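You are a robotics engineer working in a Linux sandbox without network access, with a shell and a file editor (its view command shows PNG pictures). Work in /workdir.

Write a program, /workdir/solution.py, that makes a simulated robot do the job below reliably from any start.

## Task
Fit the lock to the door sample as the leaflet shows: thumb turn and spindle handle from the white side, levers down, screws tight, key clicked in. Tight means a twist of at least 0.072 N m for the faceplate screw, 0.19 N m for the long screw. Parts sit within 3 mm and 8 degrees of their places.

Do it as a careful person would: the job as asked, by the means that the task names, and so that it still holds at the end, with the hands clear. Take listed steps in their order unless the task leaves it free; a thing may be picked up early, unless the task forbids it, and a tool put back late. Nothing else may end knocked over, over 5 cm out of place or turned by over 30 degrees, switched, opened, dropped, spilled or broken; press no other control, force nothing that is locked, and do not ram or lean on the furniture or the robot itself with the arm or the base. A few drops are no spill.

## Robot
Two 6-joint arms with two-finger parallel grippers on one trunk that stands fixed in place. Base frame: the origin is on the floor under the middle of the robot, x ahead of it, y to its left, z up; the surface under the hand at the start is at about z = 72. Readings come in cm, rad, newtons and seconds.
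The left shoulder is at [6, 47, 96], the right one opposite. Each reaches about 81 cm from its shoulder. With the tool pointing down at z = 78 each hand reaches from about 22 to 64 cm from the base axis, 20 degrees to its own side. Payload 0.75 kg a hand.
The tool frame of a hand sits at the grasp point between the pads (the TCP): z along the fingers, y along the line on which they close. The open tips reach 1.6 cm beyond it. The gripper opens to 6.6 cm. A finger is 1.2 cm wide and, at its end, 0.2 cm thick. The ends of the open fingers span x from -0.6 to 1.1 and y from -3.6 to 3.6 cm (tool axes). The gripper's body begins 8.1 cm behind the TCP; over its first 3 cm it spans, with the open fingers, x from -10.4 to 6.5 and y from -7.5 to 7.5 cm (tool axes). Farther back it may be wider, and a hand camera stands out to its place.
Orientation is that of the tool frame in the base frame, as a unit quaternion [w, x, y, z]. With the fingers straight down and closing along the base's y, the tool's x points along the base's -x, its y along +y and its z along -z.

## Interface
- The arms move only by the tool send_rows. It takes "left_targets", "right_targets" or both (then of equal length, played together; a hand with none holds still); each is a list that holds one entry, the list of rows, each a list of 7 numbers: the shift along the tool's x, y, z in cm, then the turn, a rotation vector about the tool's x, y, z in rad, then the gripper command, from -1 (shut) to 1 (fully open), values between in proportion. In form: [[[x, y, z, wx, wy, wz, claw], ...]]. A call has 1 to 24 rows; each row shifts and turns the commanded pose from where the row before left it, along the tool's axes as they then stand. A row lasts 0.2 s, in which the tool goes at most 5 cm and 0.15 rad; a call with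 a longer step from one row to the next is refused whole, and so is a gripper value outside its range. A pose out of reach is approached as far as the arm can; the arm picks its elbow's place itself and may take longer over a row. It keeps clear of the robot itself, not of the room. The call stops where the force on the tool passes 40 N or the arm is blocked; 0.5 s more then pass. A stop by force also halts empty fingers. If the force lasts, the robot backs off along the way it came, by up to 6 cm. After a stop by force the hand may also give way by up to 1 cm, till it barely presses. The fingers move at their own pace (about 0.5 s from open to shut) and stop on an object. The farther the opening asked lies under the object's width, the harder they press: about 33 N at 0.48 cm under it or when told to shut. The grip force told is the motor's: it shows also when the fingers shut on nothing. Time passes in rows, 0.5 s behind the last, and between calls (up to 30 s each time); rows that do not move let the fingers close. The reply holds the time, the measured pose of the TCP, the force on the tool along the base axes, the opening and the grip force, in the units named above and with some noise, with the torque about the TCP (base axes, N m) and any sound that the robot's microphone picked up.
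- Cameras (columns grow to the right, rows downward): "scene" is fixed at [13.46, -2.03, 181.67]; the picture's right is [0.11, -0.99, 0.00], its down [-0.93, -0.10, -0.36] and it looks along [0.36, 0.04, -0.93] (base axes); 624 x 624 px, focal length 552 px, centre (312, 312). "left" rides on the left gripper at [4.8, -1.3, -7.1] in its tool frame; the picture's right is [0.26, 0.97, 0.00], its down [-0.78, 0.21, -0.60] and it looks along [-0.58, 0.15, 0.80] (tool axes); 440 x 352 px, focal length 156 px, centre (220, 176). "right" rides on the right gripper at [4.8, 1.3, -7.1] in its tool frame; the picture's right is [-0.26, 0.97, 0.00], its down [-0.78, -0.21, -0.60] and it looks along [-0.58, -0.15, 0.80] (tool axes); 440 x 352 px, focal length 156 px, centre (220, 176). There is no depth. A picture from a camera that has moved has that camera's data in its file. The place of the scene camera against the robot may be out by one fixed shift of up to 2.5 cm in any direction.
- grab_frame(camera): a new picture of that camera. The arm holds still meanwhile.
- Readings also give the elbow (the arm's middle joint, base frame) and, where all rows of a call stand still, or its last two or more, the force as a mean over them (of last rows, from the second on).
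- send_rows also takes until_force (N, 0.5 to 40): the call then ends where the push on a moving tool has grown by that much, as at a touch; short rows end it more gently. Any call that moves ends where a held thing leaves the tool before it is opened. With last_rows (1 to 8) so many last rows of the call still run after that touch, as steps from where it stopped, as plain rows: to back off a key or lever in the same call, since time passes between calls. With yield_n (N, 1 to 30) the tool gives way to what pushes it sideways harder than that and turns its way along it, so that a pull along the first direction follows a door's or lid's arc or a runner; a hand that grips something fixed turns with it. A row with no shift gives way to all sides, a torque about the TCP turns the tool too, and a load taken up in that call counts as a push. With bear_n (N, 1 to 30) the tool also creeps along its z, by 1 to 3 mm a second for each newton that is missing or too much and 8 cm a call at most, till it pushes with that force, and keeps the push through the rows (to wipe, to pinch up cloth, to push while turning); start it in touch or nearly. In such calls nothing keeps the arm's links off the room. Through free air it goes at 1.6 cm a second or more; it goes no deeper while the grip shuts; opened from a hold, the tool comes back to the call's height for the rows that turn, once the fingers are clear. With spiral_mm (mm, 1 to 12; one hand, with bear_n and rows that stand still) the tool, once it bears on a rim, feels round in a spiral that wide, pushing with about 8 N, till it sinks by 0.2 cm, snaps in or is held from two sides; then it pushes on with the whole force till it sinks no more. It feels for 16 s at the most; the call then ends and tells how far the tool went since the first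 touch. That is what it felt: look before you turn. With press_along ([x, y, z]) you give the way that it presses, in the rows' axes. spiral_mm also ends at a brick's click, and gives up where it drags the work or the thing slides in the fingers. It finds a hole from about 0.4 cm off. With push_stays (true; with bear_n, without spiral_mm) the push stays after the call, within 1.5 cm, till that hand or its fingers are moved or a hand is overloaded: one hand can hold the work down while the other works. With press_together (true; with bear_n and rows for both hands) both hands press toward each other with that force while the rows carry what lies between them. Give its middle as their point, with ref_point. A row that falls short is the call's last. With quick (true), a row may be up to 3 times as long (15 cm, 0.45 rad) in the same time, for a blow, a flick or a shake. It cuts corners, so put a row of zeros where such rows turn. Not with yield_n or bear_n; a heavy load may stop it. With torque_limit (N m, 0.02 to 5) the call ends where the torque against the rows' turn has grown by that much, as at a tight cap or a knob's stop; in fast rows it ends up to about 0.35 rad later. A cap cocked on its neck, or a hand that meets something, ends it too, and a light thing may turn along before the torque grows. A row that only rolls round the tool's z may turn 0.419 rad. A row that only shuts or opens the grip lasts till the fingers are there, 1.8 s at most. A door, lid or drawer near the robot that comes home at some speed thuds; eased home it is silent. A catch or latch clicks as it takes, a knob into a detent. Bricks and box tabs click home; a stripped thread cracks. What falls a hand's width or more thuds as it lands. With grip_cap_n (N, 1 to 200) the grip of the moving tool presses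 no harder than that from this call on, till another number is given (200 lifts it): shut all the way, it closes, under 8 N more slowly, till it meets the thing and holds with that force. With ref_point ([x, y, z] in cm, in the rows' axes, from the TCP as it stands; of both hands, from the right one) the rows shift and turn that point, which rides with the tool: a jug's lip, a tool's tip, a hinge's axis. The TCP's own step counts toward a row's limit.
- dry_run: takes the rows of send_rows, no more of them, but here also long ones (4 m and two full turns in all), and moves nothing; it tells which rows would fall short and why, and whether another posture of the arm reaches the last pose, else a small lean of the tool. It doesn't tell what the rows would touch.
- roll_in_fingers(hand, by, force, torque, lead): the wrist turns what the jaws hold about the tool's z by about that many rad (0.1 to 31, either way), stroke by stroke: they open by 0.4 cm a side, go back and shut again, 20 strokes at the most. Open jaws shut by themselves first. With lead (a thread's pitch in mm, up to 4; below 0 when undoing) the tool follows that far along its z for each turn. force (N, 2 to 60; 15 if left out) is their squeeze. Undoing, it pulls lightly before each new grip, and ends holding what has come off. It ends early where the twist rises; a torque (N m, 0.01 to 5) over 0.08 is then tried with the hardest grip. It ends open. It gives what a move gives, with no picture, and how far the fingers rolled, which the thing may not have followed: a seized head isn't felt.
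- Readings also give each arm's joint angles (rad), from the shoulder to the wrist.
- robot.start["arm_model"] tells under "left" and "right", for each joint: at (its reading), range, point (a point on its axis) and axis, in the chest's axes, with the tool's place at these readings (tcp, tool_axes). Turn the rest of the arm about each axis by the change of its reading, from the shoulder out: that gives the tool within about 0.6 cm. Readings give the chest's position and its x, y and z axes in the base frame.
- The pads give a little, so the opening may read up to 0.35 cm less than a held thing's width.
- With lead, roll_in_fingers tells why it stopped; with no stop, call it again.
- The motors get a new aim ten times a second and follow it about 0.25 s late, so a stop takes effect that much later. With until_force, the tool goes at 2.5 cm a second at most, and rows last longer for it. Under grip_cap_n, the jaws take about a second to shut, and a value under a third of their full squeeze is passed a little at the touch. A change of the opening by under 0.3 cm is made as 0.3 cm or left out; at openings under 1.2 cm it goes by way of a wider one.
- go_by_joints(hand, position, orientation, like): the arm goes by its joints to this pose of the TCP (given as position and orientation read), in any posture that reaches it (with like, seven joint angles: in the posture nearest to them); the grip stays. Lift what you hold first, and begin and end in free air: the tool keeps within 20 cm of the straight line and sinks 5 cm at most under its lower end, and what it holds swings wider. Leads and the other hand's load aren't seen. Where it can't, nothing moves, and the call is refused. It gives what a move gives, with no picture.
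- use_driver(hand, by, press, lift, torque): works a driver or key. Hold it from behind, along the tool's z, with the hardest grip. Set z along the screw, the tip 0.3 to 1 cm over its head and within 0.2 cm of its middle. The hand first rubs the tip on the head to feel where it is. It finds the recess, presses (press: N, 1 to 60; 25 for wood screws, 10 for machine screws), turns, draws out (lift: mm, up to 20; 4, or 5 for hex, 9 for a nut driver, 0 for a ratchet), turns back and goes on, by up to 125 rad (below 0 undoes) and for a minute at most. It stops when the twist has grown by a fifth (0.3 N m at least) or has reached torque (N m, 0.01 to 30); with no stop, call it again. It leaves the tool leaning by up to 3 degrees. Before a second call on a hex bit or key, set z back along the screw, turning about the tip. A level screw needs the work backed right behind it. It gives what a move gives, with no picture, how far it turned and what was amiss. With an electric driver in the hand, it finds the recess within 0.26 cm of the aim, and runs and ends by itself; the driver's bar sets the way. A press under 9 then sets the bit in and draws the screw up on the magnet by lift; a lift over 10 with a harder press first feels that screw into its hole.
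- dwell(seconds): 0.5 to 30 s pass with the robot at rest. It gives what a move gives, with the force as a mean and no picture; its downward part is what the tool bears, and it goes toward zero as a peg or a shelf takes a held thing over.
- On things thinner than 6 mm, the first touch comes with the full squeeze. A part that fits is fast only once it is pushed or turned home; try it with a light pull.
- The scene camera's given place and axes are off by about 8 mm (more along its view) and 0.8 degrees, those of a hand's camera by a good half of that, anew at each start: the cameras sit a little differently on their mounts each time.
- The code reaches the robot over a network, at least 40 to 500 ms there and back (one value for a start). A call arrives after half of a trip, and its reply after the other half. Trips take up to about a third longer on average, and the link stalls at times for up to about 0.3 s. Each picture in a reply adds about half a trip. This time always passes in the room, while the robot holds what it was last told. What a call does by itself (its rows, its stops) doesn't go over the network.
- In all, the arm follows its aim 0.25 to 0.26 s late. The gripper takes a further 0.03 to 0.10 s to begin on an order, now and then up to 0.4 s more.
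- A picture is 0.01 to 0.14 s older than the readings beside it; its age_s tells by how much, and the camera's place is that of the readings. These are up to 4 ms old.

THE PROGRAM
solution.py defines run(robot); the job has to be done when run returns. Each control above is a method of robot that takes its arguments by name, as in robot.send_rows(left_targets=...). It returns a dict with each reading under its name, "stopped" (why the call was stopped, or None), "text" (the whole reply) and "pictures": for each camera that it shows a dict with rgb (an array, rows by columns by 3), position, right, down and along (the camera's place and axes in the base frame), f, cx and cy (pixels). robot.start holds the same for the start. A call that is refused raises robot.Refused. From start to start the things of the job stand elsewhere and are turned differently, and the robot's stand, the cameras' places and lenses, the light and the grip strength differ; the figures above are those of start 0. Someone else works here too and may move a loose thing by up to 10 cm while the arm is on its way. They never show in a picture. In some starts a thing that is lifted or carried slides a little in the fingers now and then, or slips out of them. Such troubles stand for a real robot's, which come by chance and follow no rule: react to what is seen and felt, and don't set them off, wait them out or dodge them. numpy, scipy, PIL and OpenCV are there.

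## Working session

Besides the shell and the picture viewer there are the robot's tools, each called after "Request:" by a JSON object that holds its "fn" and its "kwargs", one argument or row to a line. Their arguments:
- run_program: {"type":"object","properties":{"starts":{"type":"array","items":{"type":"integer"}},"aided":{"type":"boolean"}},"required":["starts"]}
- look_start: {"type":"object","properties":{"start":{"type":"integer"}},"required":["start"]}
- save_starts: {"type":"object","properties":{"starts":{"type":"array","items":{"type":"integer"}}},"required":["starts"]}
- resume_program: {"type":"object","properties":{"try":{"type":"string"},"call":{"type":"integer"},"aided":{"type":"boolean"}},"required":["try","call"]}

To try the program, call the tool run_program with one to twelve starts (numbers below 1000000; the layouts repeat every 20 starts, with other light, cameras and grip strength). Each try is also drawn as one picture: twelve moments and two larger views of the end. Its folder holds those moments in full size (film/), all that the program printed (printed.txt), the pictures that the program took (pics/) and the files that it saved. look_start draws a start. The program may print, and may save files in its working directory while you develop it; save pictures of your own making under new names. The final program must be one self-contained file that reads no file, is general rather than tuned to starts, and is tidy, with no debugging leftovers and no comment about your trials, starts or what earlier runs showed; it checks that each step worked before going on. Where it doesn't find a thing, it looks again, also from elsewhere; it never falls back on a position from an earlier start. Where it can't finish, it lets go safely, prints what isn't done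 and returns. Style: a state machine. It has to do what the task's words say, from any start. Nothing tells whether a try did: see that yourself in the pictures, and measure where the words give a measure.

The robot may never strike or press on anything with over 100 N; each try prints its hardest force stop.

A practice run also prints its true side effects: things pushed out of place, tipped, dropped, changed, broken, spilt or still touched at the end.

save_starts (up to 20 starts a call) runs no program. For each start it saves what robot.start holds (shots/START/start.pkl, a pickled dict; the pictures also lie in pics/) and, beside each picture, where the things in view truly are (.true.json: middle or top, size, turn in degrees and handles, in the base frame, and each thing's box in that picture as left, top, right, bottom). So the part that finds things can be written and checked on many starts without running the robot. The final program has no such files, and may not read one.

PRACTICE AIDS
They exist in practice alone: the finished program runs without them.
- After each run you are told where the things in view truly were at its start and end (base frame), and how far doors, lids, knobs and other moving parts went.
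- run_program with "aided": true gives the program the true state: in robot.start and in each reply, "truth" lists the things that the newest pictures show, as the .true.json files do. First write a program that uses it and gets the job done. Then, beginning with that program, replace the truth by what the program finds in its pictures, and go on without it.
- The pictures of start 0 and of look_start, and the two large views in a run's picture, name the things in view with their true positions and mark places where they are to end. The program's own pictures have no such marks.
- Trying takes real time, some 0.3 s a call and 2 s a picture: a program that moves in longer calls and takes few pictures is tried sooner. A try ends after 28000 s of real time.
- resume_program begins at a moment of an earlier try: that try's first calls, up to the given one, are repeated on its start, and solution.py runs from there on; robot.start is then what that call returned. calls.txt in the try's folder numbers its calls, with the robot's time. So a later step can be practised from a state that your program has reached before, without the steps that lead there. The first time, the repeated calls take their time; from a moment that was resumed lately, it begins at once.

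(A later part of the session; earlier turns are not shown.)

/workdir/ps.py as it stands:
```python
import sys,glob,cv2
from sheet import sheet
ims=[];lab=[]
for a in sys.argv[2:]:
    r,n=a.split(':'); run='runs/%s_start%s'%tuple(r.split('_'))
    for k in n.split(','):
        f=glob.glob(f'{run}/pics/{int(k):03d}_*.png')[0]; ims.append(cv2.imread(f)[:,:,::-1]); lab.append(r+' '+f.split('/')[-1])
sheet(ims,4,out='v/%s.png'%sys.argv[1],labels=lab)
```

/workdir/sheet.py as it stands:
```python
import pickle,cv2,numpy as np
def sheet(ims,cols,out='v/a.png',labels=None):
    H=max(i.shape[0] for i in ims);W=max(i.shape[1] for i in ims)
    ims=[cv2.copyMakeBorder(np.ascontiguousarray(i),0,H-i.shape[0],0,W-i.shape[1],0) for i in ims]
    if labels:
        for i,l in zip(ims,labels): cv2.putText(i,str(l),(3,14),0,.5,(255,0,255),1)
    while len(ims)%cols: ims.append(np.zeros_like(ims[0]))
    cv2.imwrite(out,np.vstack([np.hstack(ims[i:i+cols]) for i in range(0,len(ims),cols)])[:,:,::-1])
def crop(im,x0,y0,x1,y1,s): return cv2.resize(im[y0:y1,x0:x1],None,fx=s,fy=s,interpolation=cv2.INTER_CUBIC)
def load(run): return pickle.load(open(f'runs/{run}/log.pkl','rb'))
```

View /workdir/v/b.png

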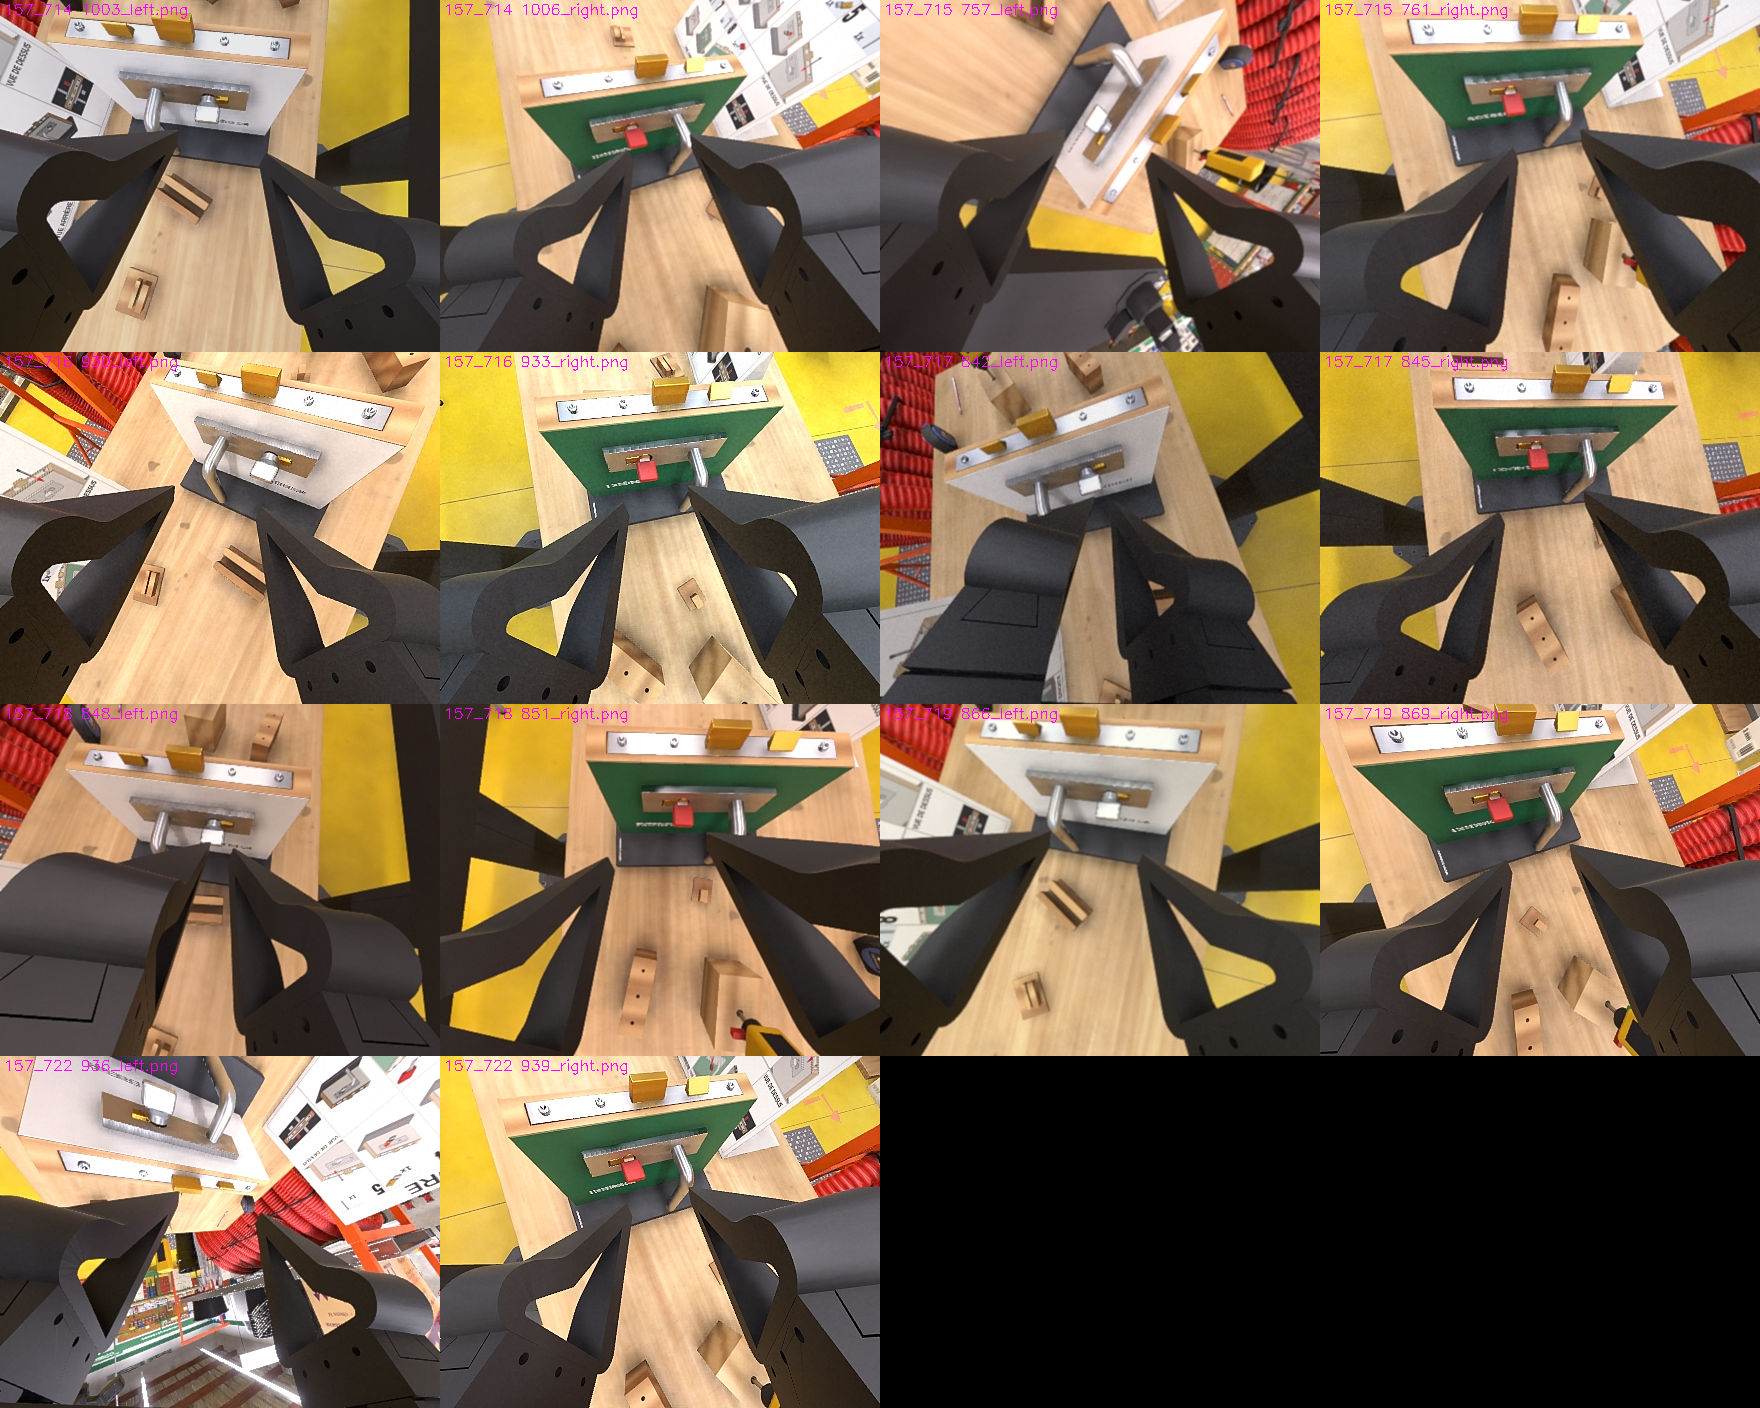

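Request:
{"fn": "run_program", "kwargs": {
  "starts": [720,721,723,724,725,726,727]
}}

```text
start 720: the program ran to its end; ended at 1544 s after 771 calls; force stops 0; side effects: none; picture: runs/158_start720/film.png
truly, at the start (base frame, cm): mortise lock middle [51.9, 18.2, 77.5], turned -72.0 degrees; lock cylinder middle [58.0, 41.4, 74.5], turned -154.0 degrees; spindle handle middle [43.4, 37.2, 72.9], turned 12.0 degrees; socket handle middle [35.9, -19.5, 72.9], turned 26.0 degrees; door key middle [68.4, -18.6, 74.4], turned -98.0 degrees; door sample middle [52.0, 0.0, 81.2], turned -90.0 degrees; lock holder middle [51.9, 18.2, 74.0], turned -72.0 degrees; screw stand middle [49.0, -37.5, 74.2], turned -57.0 degrees
truly, at the end (base frame, cm): mortise lock middle [50.6, 0.0, 87.7], turned -90.0 degrees; lock cylinder middle [46.7, 1.6, 85.4], turned -92.0 degrees; spindle handle middle [54.1, 1.9, 80.5], turned -88.0 degrees; socket handle middle [54.1, -5.7, 80.5], turned -169.0 degrees; door key middle [47.2, -3.3, 85.5], turned -169.0 degrees; faceplate screw middle [40.6, -0.1, 89.7], turned -47.0 degrees; faceplate screw middle [60.8, 0.1, 89.7], turned -26.0 degrees; long screw middle [45.4, 0.0, 88.0], turned -89.0 degrees; screw stand middle [48.8, -37.5, 74.2], turned -57.0 degrees; electric cross screwdriver middle [68.1, -35.6, 87.9], turned -88.0 degrees; way bar (green end pushed in: it drives in; red: o middle [67.7, -35.6, 82.8], slid to 0.5 (shut -0.5, open 0.5); cylinder rest middle [58.5, 40.4, 73.0], turned -87.0 degrees; lock holder middle [51.8, 18.2, 74.0], turned -72.0 degrees
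truly, parts that move: way bar (green end pushed in: it drives in; red: o slides from -5 (shut) to 5 (open) mm: 5 at the start, 5 to 5 on the way, 5 at the end; electric cross screwdriver shaft turns from 0 (shut) to 360 (open) degrees: -0 at the start, -6755 to -0 on the way, -6754.9 at the end
The lock is fitted.

start 721: the program ran to its end; ended at 1443 s after 774 calls; force stops 0; side effects: none; picture: runs/158_start721/film.png
truly, at the start (base frame, cm): mortise lock middle [51.2, 12.8, 77.5], turned -69.0 degrees; lock cylinder middle [49.5, 31.5, 74.5], turned -153.0 degrees; spindle handle middle [37.1, 30.6, 72.9], turned -2.0 degrees; socket handle middle [35.1, -19.9, 72.9], turned 4.0 degrees; door key middle [50.5, -25.0, 74.4], turned -93.0 degrees; faceplate screw middle [47.1, -31.7, 76.8], turned -81.0 degrees; faceplate screw middle [47.7, -35.7, 76.8], turned -81.0 degrees; long screw middle [48.3, -39.7, 75.4], turned -81.0 degrees; door sample middle [52.0, -5.0, 81.2], turned -90.0 degrees; lock holder middle [51.2, 12.8, 74.0], turned -69.0 degrees; cylinder rest middle [50.0, 30.6, 73.0], turned -86.0 degrees; key rest middle [50.5, -25.2, 73.0], turned -93.0 degrees; electric cross screwdriver middle [59.7, -37.1, 87.9], turned -76.0 degrees; screw stand middle [47.7, -35.7, 74.2], turned -81.0 degrees; way bar (green end pushed in: it drives in; red: o middle [59.2, -37.2, 82.8], slid to 0.5 (shut -0.5, open 0.5); electric cross screwdriver shaft middle [59.7, -37.0, 77.5], turned to -0.0 degrees (shut 0.0, open 360.0)
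truly, at the end (base frame, cm): mortise lock middle [51.3, -5.4, 87.7], turned -89.0 degrees; lock cylinder middle [47.3, -3.8, 85.4], turned -91.0 degrees; spindle handle middle [54.7, -3.4, 80.5], turned -109.0 degrees; socket handle middle [55.1, -11.0, 80.5], turned 5.0 degrees; door key middle [47.8, -8.7, 85.5], turned -170.0 degrees; faceplate screw middle [41.2, -5.5, 89.7], turned -149.0 degrees; faceplate screw middle [61.4, -5.2, 89.7], turned 131.0 degrees; long screw middle [46.1, -5.4, 88.0], turned -155.0 degrees; electric cross screwdriver middle [59.6, -37.1, 87.9], turned -68.0 degrees; way bar (green end pushed in: it drives in; red: o middle [59.2, -37.3, 82.8], slid to 0.5 (shut -0.5, open 0.5); screw stand middle [47.7, -35.6, 74.2], turned -81.0 degrees; electric cross screwdriver shaft middle [59.7, -37.1, 77.5], turned to -6845.1 degrees (shut 0.0, open 360.0); cylinder rest middle [50.0, 30.6, 73.0], turned -86.0 degrees; tool block middle [59.7, -37.1, 75.5], turned -76.0 degrees; key rest middle [50.5, -25.2, 73.0], turned -93.0 degrees
truly, parts that move: way bar (green end pushed in: it drives in; red: o slides from -5 (shut) to 5 (open) mm: 5 at the start, 5 to 5 on the way, 5 at the end; electric cross screwdriver shaft turns from 0 (shut) to 360 (open) degrees: -0 at the start, -6845.1 to -0 on the way, -6845.1 at the end
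The lock is fitted.

start 723: the program ran to its end; ended at 1809 s after 1053 calls; force stops 0; side effects: none; picture: runs/158_start723/film.png
truly, at the start (base frame, cm): mortise lock middle [48.0, 19.2, 77.5], turned -95.0 degrees; lock cylinder middle [62.9, 37.3, 74.5], turned -163.0 degrees; spindle handle middle [48.1, 39.8, 72.9], turned 34.0 degrees; socket handle middle [43.3, -14.2, 72.9], turned -6.0 degrees; door key middle [59.9, -18.6, 74.4], turned -107.0 degrees; faceplate screw middle [44.6, -30.6, 76.8], turned -93.0 degrees; faceplate screw middle [44.4, -34.6, 76.8], turned -93.0 degrees; long screw middle [44.3, -38.6, 75.4], turned -93.0 degrees; screw stand middle [44.4, -34.6, 74.2], turned -93.0 degrees; door sample middle [57.0, 0.0, 81.2], turned -90.0 degrees; lock holder middle [48.0, 19.2, 74.0], turned -95.0 degrees; electric cross screwdriver middle [58.6, -39.6, 87.9], turned -96.0 degrees; way bar (green end pushed in: it drives in; red: o middle [58.2, -39.5, 82.8], slid to 0.5 (shut -0.5, open 0.5); key rest middle [59.9, -18.7, 73.0], turned -107.0 degrees
truly, at the end (base frame, cm): mortise lock middle [54.5, 0.4, 87.7], turned -89.0 degrees; lock cylinder middle [50.5, 2.0, 85.4], turned -91.0 degrees; spindle handle middle [57.9, 2.4, 80.5], turned -107.0 degrees; socket handle middle [58.1, -5.3, 80.5], turned 175.0 degrees; door key middle [51.1, -2.8, 85.5], turned -170.0 degrees; faceplate screw middle [44.4, 0.2, 89.7], turned 151.0 degrees; faceplate screw middle [64.6, 0.6, 89.7], turned 131.0 degrees; long screw middle [49.3, 0.3, 88.0], turned -131.0 degrees; electric cross screwdriver middle [58.4, -39.8, 87.9], turned -104.0 degrees; screw stand middle [44.4, -34.5, 74.2], turned -93.0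 degrees; tool block middle [58.7, -39.5, 75.5], turned -96.0 degrees; lock holder middle [48.0, 19.1, 74.0], turned -95.0 degrees
truly, parts that move: way bar (green end pushed in: it drives in; red: o slides from -5 (shut) to 5 (open) mm: 5 at the start, 5 to 5 on the way, 5 at the end; electric cross screwdriver shaft turns from 0 (shut) to 360 (open) degrees: -0 at the start, -15639.3 to -0 on the way, -15639.2 at the end
Could not snap the socket handle on: the socket handle is not where it was
The lock is fitted.

start 724: the program ran to its end; ended at 1783 s after 840 calls; force stops 0; side effects: none; picture: runs/158_start724/film.png
truly, at the start (base frame, cm): mortise lock middle [48.1, 12.3, 77.5], turned -116.0 degrees; lock cylinder middle [65.7, 34.1, 74.5], turned -122.0 degrees; spindle handle middle [50.6, 36.4, 72.9], turned 19.0 degrees; socket handle middle [49.7, -21.6, 72.9], turned 27.0 degrees; door key middle [67.1, -17.9, 74.4], turned -87.0 degrees; faceplate screw middle [44.6, -31.4, 76.8], turned -88.0 degrees; faceplate screw middle [44.7, -35.4, 76.8], turned -88.0 degrees; long screw middle [44.8, -39.4, 75.4], turned -88.0 degrees; lock holder middle [48.1, 12.3, 74.0], turned -116.0 degrees; door sample middle [57.0, -5.0, 81.2], turned -90.0 degrees; screw stand middle [44.7, -35.4, 74.2], turned -88.0 degrees; cylinder rest middle [66.7, 33.5, 73.0], turned -55.0 degrees
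truly, at the end (base frame, cm): mortise lock middle [55.0, -4.7, 87.7], turned -90.0 degrees; lock cylinder middle [50.9, -3.1, 85.4], turned -91.0 degrees; spindle handle middle [58.4, -2.8, 80.5], turned -91.0 degrees; socket handle middle [58.5, -10.4, 80.5], turned -13.0 degrees; door key middle [51.5, -8.0, 85.5], turned -154.0 degrees; faceplate screw middle [44.8, -4.8, 89.7], turned -168.0 degrees; faceplate screw middle [65.0, -4.6, 89.7], turned 123.0 degrees; long screw middle [49.8, -4.8, 88.0], turned -62.0 degrees; screw stand middle [44.8, -35.4, 74.2], turned -88.0 degrees; electric cross screwdriver middle [71.0, -30.9, 87.9], turned -95.0 degrees
truly, parts that move: way bar (green end pushed in: it drives in; red: o slides from -5 (shut) to 5 (open) mm: 5 at the start, 5 to 5 on the way, 5 at the end; electric cross screwdriver shaft turns from 0 (shut) to 360 (open) degrees: -0 at the start, -6829.9 to -0 on the way, -6829.9 at the end
The lock is fitted.

start 725: the program ran to its end; ended at 1344 s after 797 calls; force stops 0; side effects: none; picture: runs/158_start725/film.png
truly, at the start (base frame, cm): mortise lock middle [54.8, 26.2, 77.5], turned -106.0 degrees; lock cylinder middle [55.3, 42.5, 74.5], turned -175.0 degrees; spindle handle middle [39.7, 40.7, 72.9], turned -7.0 degrees; socket handle middle [52.7, -14.6, 72.9], turned 21.0 degrees; door key middle [67.0, -17.1, 74.4], turned -93.0 degrees; electric cross screwdriver middle [57.4, -27.1, 87.9], turned -79.0 degrees; way bar (green end pushed in: it drives in; red: o middle [57.0, -27.2, 82.8], slid to 0.5 (shut -0.5, open 0.5); screw stand middle [43.7, -31.9, 74.2], turned -104.0 degrees; door sample middle [57.0, 5.0, 81.2], turned -90.0 degrees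; tool block middle [57.6, -27.1, 75.5], turned -79.0 degrees; lock holder middle [54.8, 26.2, 74.0], turned -106.0 degrees; key rest middle [67.0, -17.3, 73.0], turned -93.0 degrees
truly, at the end (base frame, cm): mortise lock middle [55.2, 4.5, 87.7], turned -91.0 degrees; lock cylinder middle [51.2, 6.2, 85.4], turned -93.0 degrees; spindle handle middle [58.7, 6.4, 80.5], turned -110.0 degrees; socket handle middle [58.5, -1.2, 80.5], turned -1.0 degrees; faceplate screw middle [45.1, 4.7, 89.7], turned -172.0 degrees; faceplate screw middle [65.3, 4.4, 89.7], turned 107.0 degrees; long screw middle [50.0, 4.6, 88.0], turned -70.0 degrees; electric cross screwdriver middle [57.6, -27.0, 87.9], turned -87.0 degrees; screw stand middle [43.7, -31.9, 74.2], turned -103.0 degrees; way bar (green end pushed in: it drives in; red: o middle [57.1, -27.1, 82.9], slid to 0.5 (shut -0.5, open 0.5); cylinder rest middle [55.4, 41.4, 73.0], turned -108.0 degrees; lock holder middle [54.7, 26.2, 74.0], turned -106.0 degrees; tool block middle [57.5, -27.1, 75.5], turned -79.0 degrees
truly, parts that move: way bar (green end pushed in: it drives in; red: o slides from -5 (shut) to 5 (open) mm: 5 at the start, 5 to 5 on the way, 5 at the end; electric cross screwdriver shaft turns from 0 (shut) to 360 (open) degrees: -0 at the start, -6824.8 to -0 on the way, -6824.7 at the end
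Could not click the key in: the key has slipped
The lock is fitted.

start 726: the program ran to its end; ended at 1573 s after 884 calls; force stops 0; side effects: none; picture: runs/158_start726/film.png
truly, at the start (base frame, cm): mortise lock middle [58.0, 28.2, 77.5], turned -99.0 degrees; lock cylinder middle [62.0, 42.2, 74.5], turned -146.0 degrees; spindle handle middle [37.9, 49.0, 72.9], turned 7.0 degrees; socket handle middle [40.4, -8.7, 72.9], turned 0.0 degrees; door key middle [54.3, -10.3, 74.4], turned -63.0 degrees; faceplate screw middle [44.0, -19.6, 76.8], turned -76.0 degrees; faceplate screw middle [45.0, -23.5, 76.8], turned -76.0 degrees; long screw middle [45.9, -27.4, 75.4], turned -76.0 degrees; door sample middle [52.0, 10.0, 81.2], turned -90.0 degrees; screw stand middle [45.0, -23.5, 74.2], turned -76.0 degrees; key rest middle [54.4, -10.4, 73.0], turned -63.0 degrees; electric cross screwdriver middle [55.9, -29.0, 87.9], turned -126.0 degrees; lock holder middle [58.0, 28.2, 74.0], turned -99.0 degrees; way bar (green end pushed in: it drives in; red: o middle [55.5, -28.7, 82.8], slid to 0.5 (shut -0.5, open 0.5); cylinder rest middle [62.6, 41.3, 73.0], turned -79.0 degrees; tool block middle [56.0, -29.0, 75.5], turned -126.0 degrees
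truly, at the end (base frame, cm): mortise lock middle [49.8, 10.3, 87.7], turned -96.0 degrees; lock cylinder middle [46.0, 12.3, 85.4], turned -98.0 degrees; spindle handle middle [53.5, 11.9, 80.5], turned -102.0 degrees; socket handle middle [52.5, 4.2, 80.5], turned -11.0 degrees; door key middle [46.0, 7.3, 85.5], turned -159.0 degrees; faceplate screw middle [39.7, 11.3, 89.7], turned -123.0 degrees; faceplate screw middle [59.8, 9.3, 89.7], turned -155.0 degrees; long screw middle [44.6, 10.8, 88.0], turned 5.0 degrees; electric cross screwdriver middle [55.6, -29.0, 87.9], turned -127.0 degrees; way bar (green end pushed in: it drives in; red: o middle [55.4, -28.6, 82.8], slid to 0.5 (shut -0.5, open 0.5); screw stand middle [45.0, -23.5, 74.2], turned -76.0 degrees; tool block middle [56.0, -28.9, 75.5], turned -127.0 degrees; lock holder middle [57.9, 28.2, 74.0], turned -99.0 degrees; door sample middle [49.8, 10.3, 81.2], turned -96.0 degrees
truly, parts that move: way bar (green end pushed in: it drives in; red: o slides from -5 (shut) to 5 (open) mm: 5 at the start, 5 to 5 on the way, 5 at the end; electric cross screwdriver shaft turns from 0 (shut) to 360 (open) degrees: -0 at the start, -6947.4 to -0 on the way, -6947.3 at the end
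Could not click the key in: the right arm cannot reach that far
The lock is fitted.

start 727: the program ran to its end; ended at 1499 s after 784 calls; force stops 0; side effects: none; picture: runs/158_start727/film.png
truly, at the start (base frame, cm): mortise lock middle [54.2, 16.2, 77.5], turned -78.0 degrees; lock cylinder middle [57.5, 32.1, 74.5], turned -174.0 degrees; spindle handle middle [44.7, 33.9, 72.9], turned -8.0 degrees; socket handle middle [40.8, -21.8, 72.9], turned 27.0 degrees; door key middle [62.3, -28.9, 74.4], turned -91.0 degrees; faceplate screw middle [44.7, -31.1, 76.8], turned -94.0 degrees; faceplate screw middle [44.4, -35.0, 76.8], turned -94.0 degrees; long screw middle [44.1, -39.0, 75.4], turned -94.0 degrees; door sample middle [57.0, -5.0, 81.2], turned -90.0 degrees; screw stand middle [44.4, -35.0, 74.2], turned -94.0 degrees; lock holder middle [54.2, 16.2, 74.0], turned -78.0 degrees; key rest middle [62.3, -29.1, 73.0], turned -91.0 degrees
truly, at the end (base frame, cm): mortise lock middle [54.9, -5.1, 87.7], turned -90.0 degrees; lock cylinder middle [50.9, -3.4, 85.4], turned -92.0 degrees; spindle handle middle [58.4, -3.1, 80.5], turned -93.0 degrees; door key middle [51.5, -8.4, 85.5], turned -133.0 degrees; faceplate screw middle [44.8, -5.1, 89.7], turned -111.0 degrees; faceplate screw middle [65.0, -5.0, 89.7], turned 129.0 degrees; long screw middle [49.7, -5.1, 88.0], turned -179.0 degrees; screw stand middle [44.4, -35.0, 74.2], turned -94.0 degrees; electric cross screwdriver middle [71.3, -36.1, 87.9], turned -98.0 degrees; cylinder rest middle [57.6, 31.0, 73.0], turned -107.0 degrees; way bar (green end pushed in: it drives in; red: o middle [70.7, -36.0, 82.9], slid to 0.5 (shut -0.5, open 0.5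)
truly, parts that move: way bar (green end pushed in: it drives in; red: o slides from -5 (shut) to 5 (open) mm: 5 at the start, 5 to 5 on the way, 5 at the end; electric cross screwdriver shaft turns from 0 (shut) to 360 (open) degrees: -0 at the start, -9956.2 to -0 on the way, -9956.2 at the end
The lock is fitted.
```

```bash
cd /workdir; A=""; for s in 720 721 723 724 725 726 727; do L=$(ls runs/158_start$s/pics/*.png | xargs -n1 basename | sort -n | tail -2 | cut -d_ -f1 | tr '\n' ',' | sed 's/,$//'); A="$A 158_$s:$L"; done; python3 ps.py b $A; for s in 723 725; do echo; ls runs/158_start$s/pics/*.png | xargs -n1 basename | sort -n | tail -70 | tr '\n' ' ' | sed 's/.png//g; s/_left/l/g; s/_right/r/g'; done
```

```text
846l 848l 850l 854r 856r 858r 860r 862r 867r 869r 872r 874r 876r 881l 883l 885l 887l 889l 892r 897r 899r 904r 910l 911r 913l 914r 923l 924r 930r 931l 933r 934l 940r 941l 948r 949l 951r 952l 960l 962l 995r 996l 999r 1004r 1006r 1012r 1019l 1020r 1022l 1023r 1028l 1029r 1038r 1039l 1041r 1042l 1047r 1048l 1059r 1060l 1062r 1063l 1076r 1077l 1081r 1082l 1087l 1089l 1112l 1115r 
570l 577l 578r 580l 581r 586l 587r 593l 594r 596l 597r 616l 617r 621l 622r 625r 629r 631r 635r 641l 642r 644l 645r 653l 654r 659r 660l 662r 663l 669r 670l 676r 677l 679r 680l 688l 690l 722r 723l 726r 730r 732r 736r 742r 743l 746l 753l 754r 756l 757r 763l 764r 769r 770l 772r 773l 778r 779l 786r 787l 789r 790l 811r 812l 816r 817l 821l 823l 850l 853r 
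```

View /workdir/v/b.png

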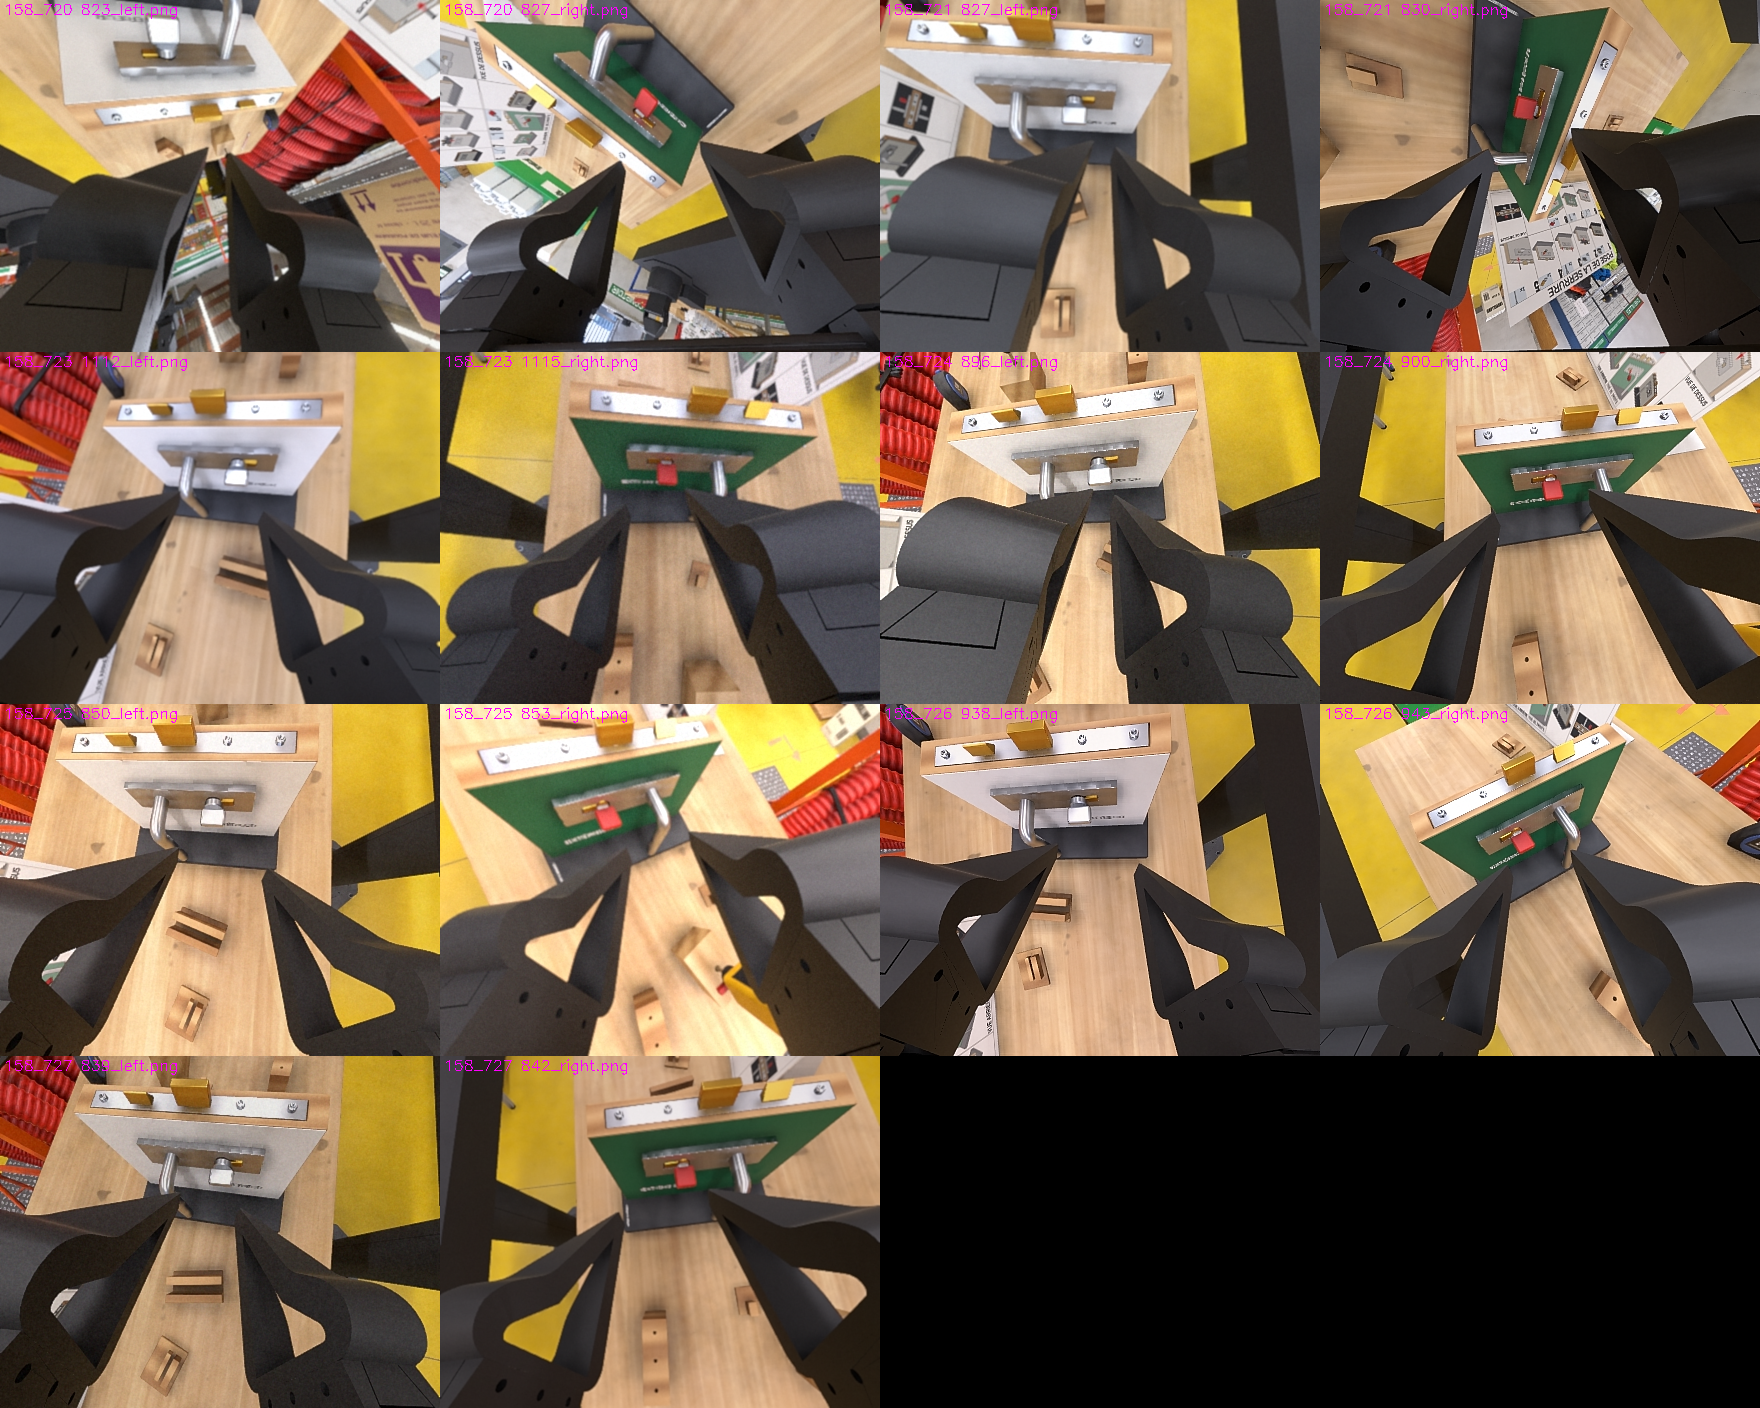

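```bash
cd /workdir && ls runs/158_start723/pics/*.png | xargs -n1 basename | sort -n | tail -95 | head -27 | tr '\n' ' ' | sed 's/.png//g; s/_left/l/g; s/_right/r/g'; L=$(ls runs/158_start723/pics/*.png | xargs -n1 basename | sort -n | tail -80 | head -7 | cut -d_ -f1 | tr '\n' ',' | sed 's/,$//'); python3 ps.py a 158_723:$L,892 158_725:732,736,742,743 157_714:335,351,392,407
```

```text
750l 751r 757r 758l 760r 761l 766r 767l 772r 773l 775r 776l 783l 785l 815r 816l 818r 820r 822r 831l 834r 837r 839r 842l 844l 846l 848l 
```

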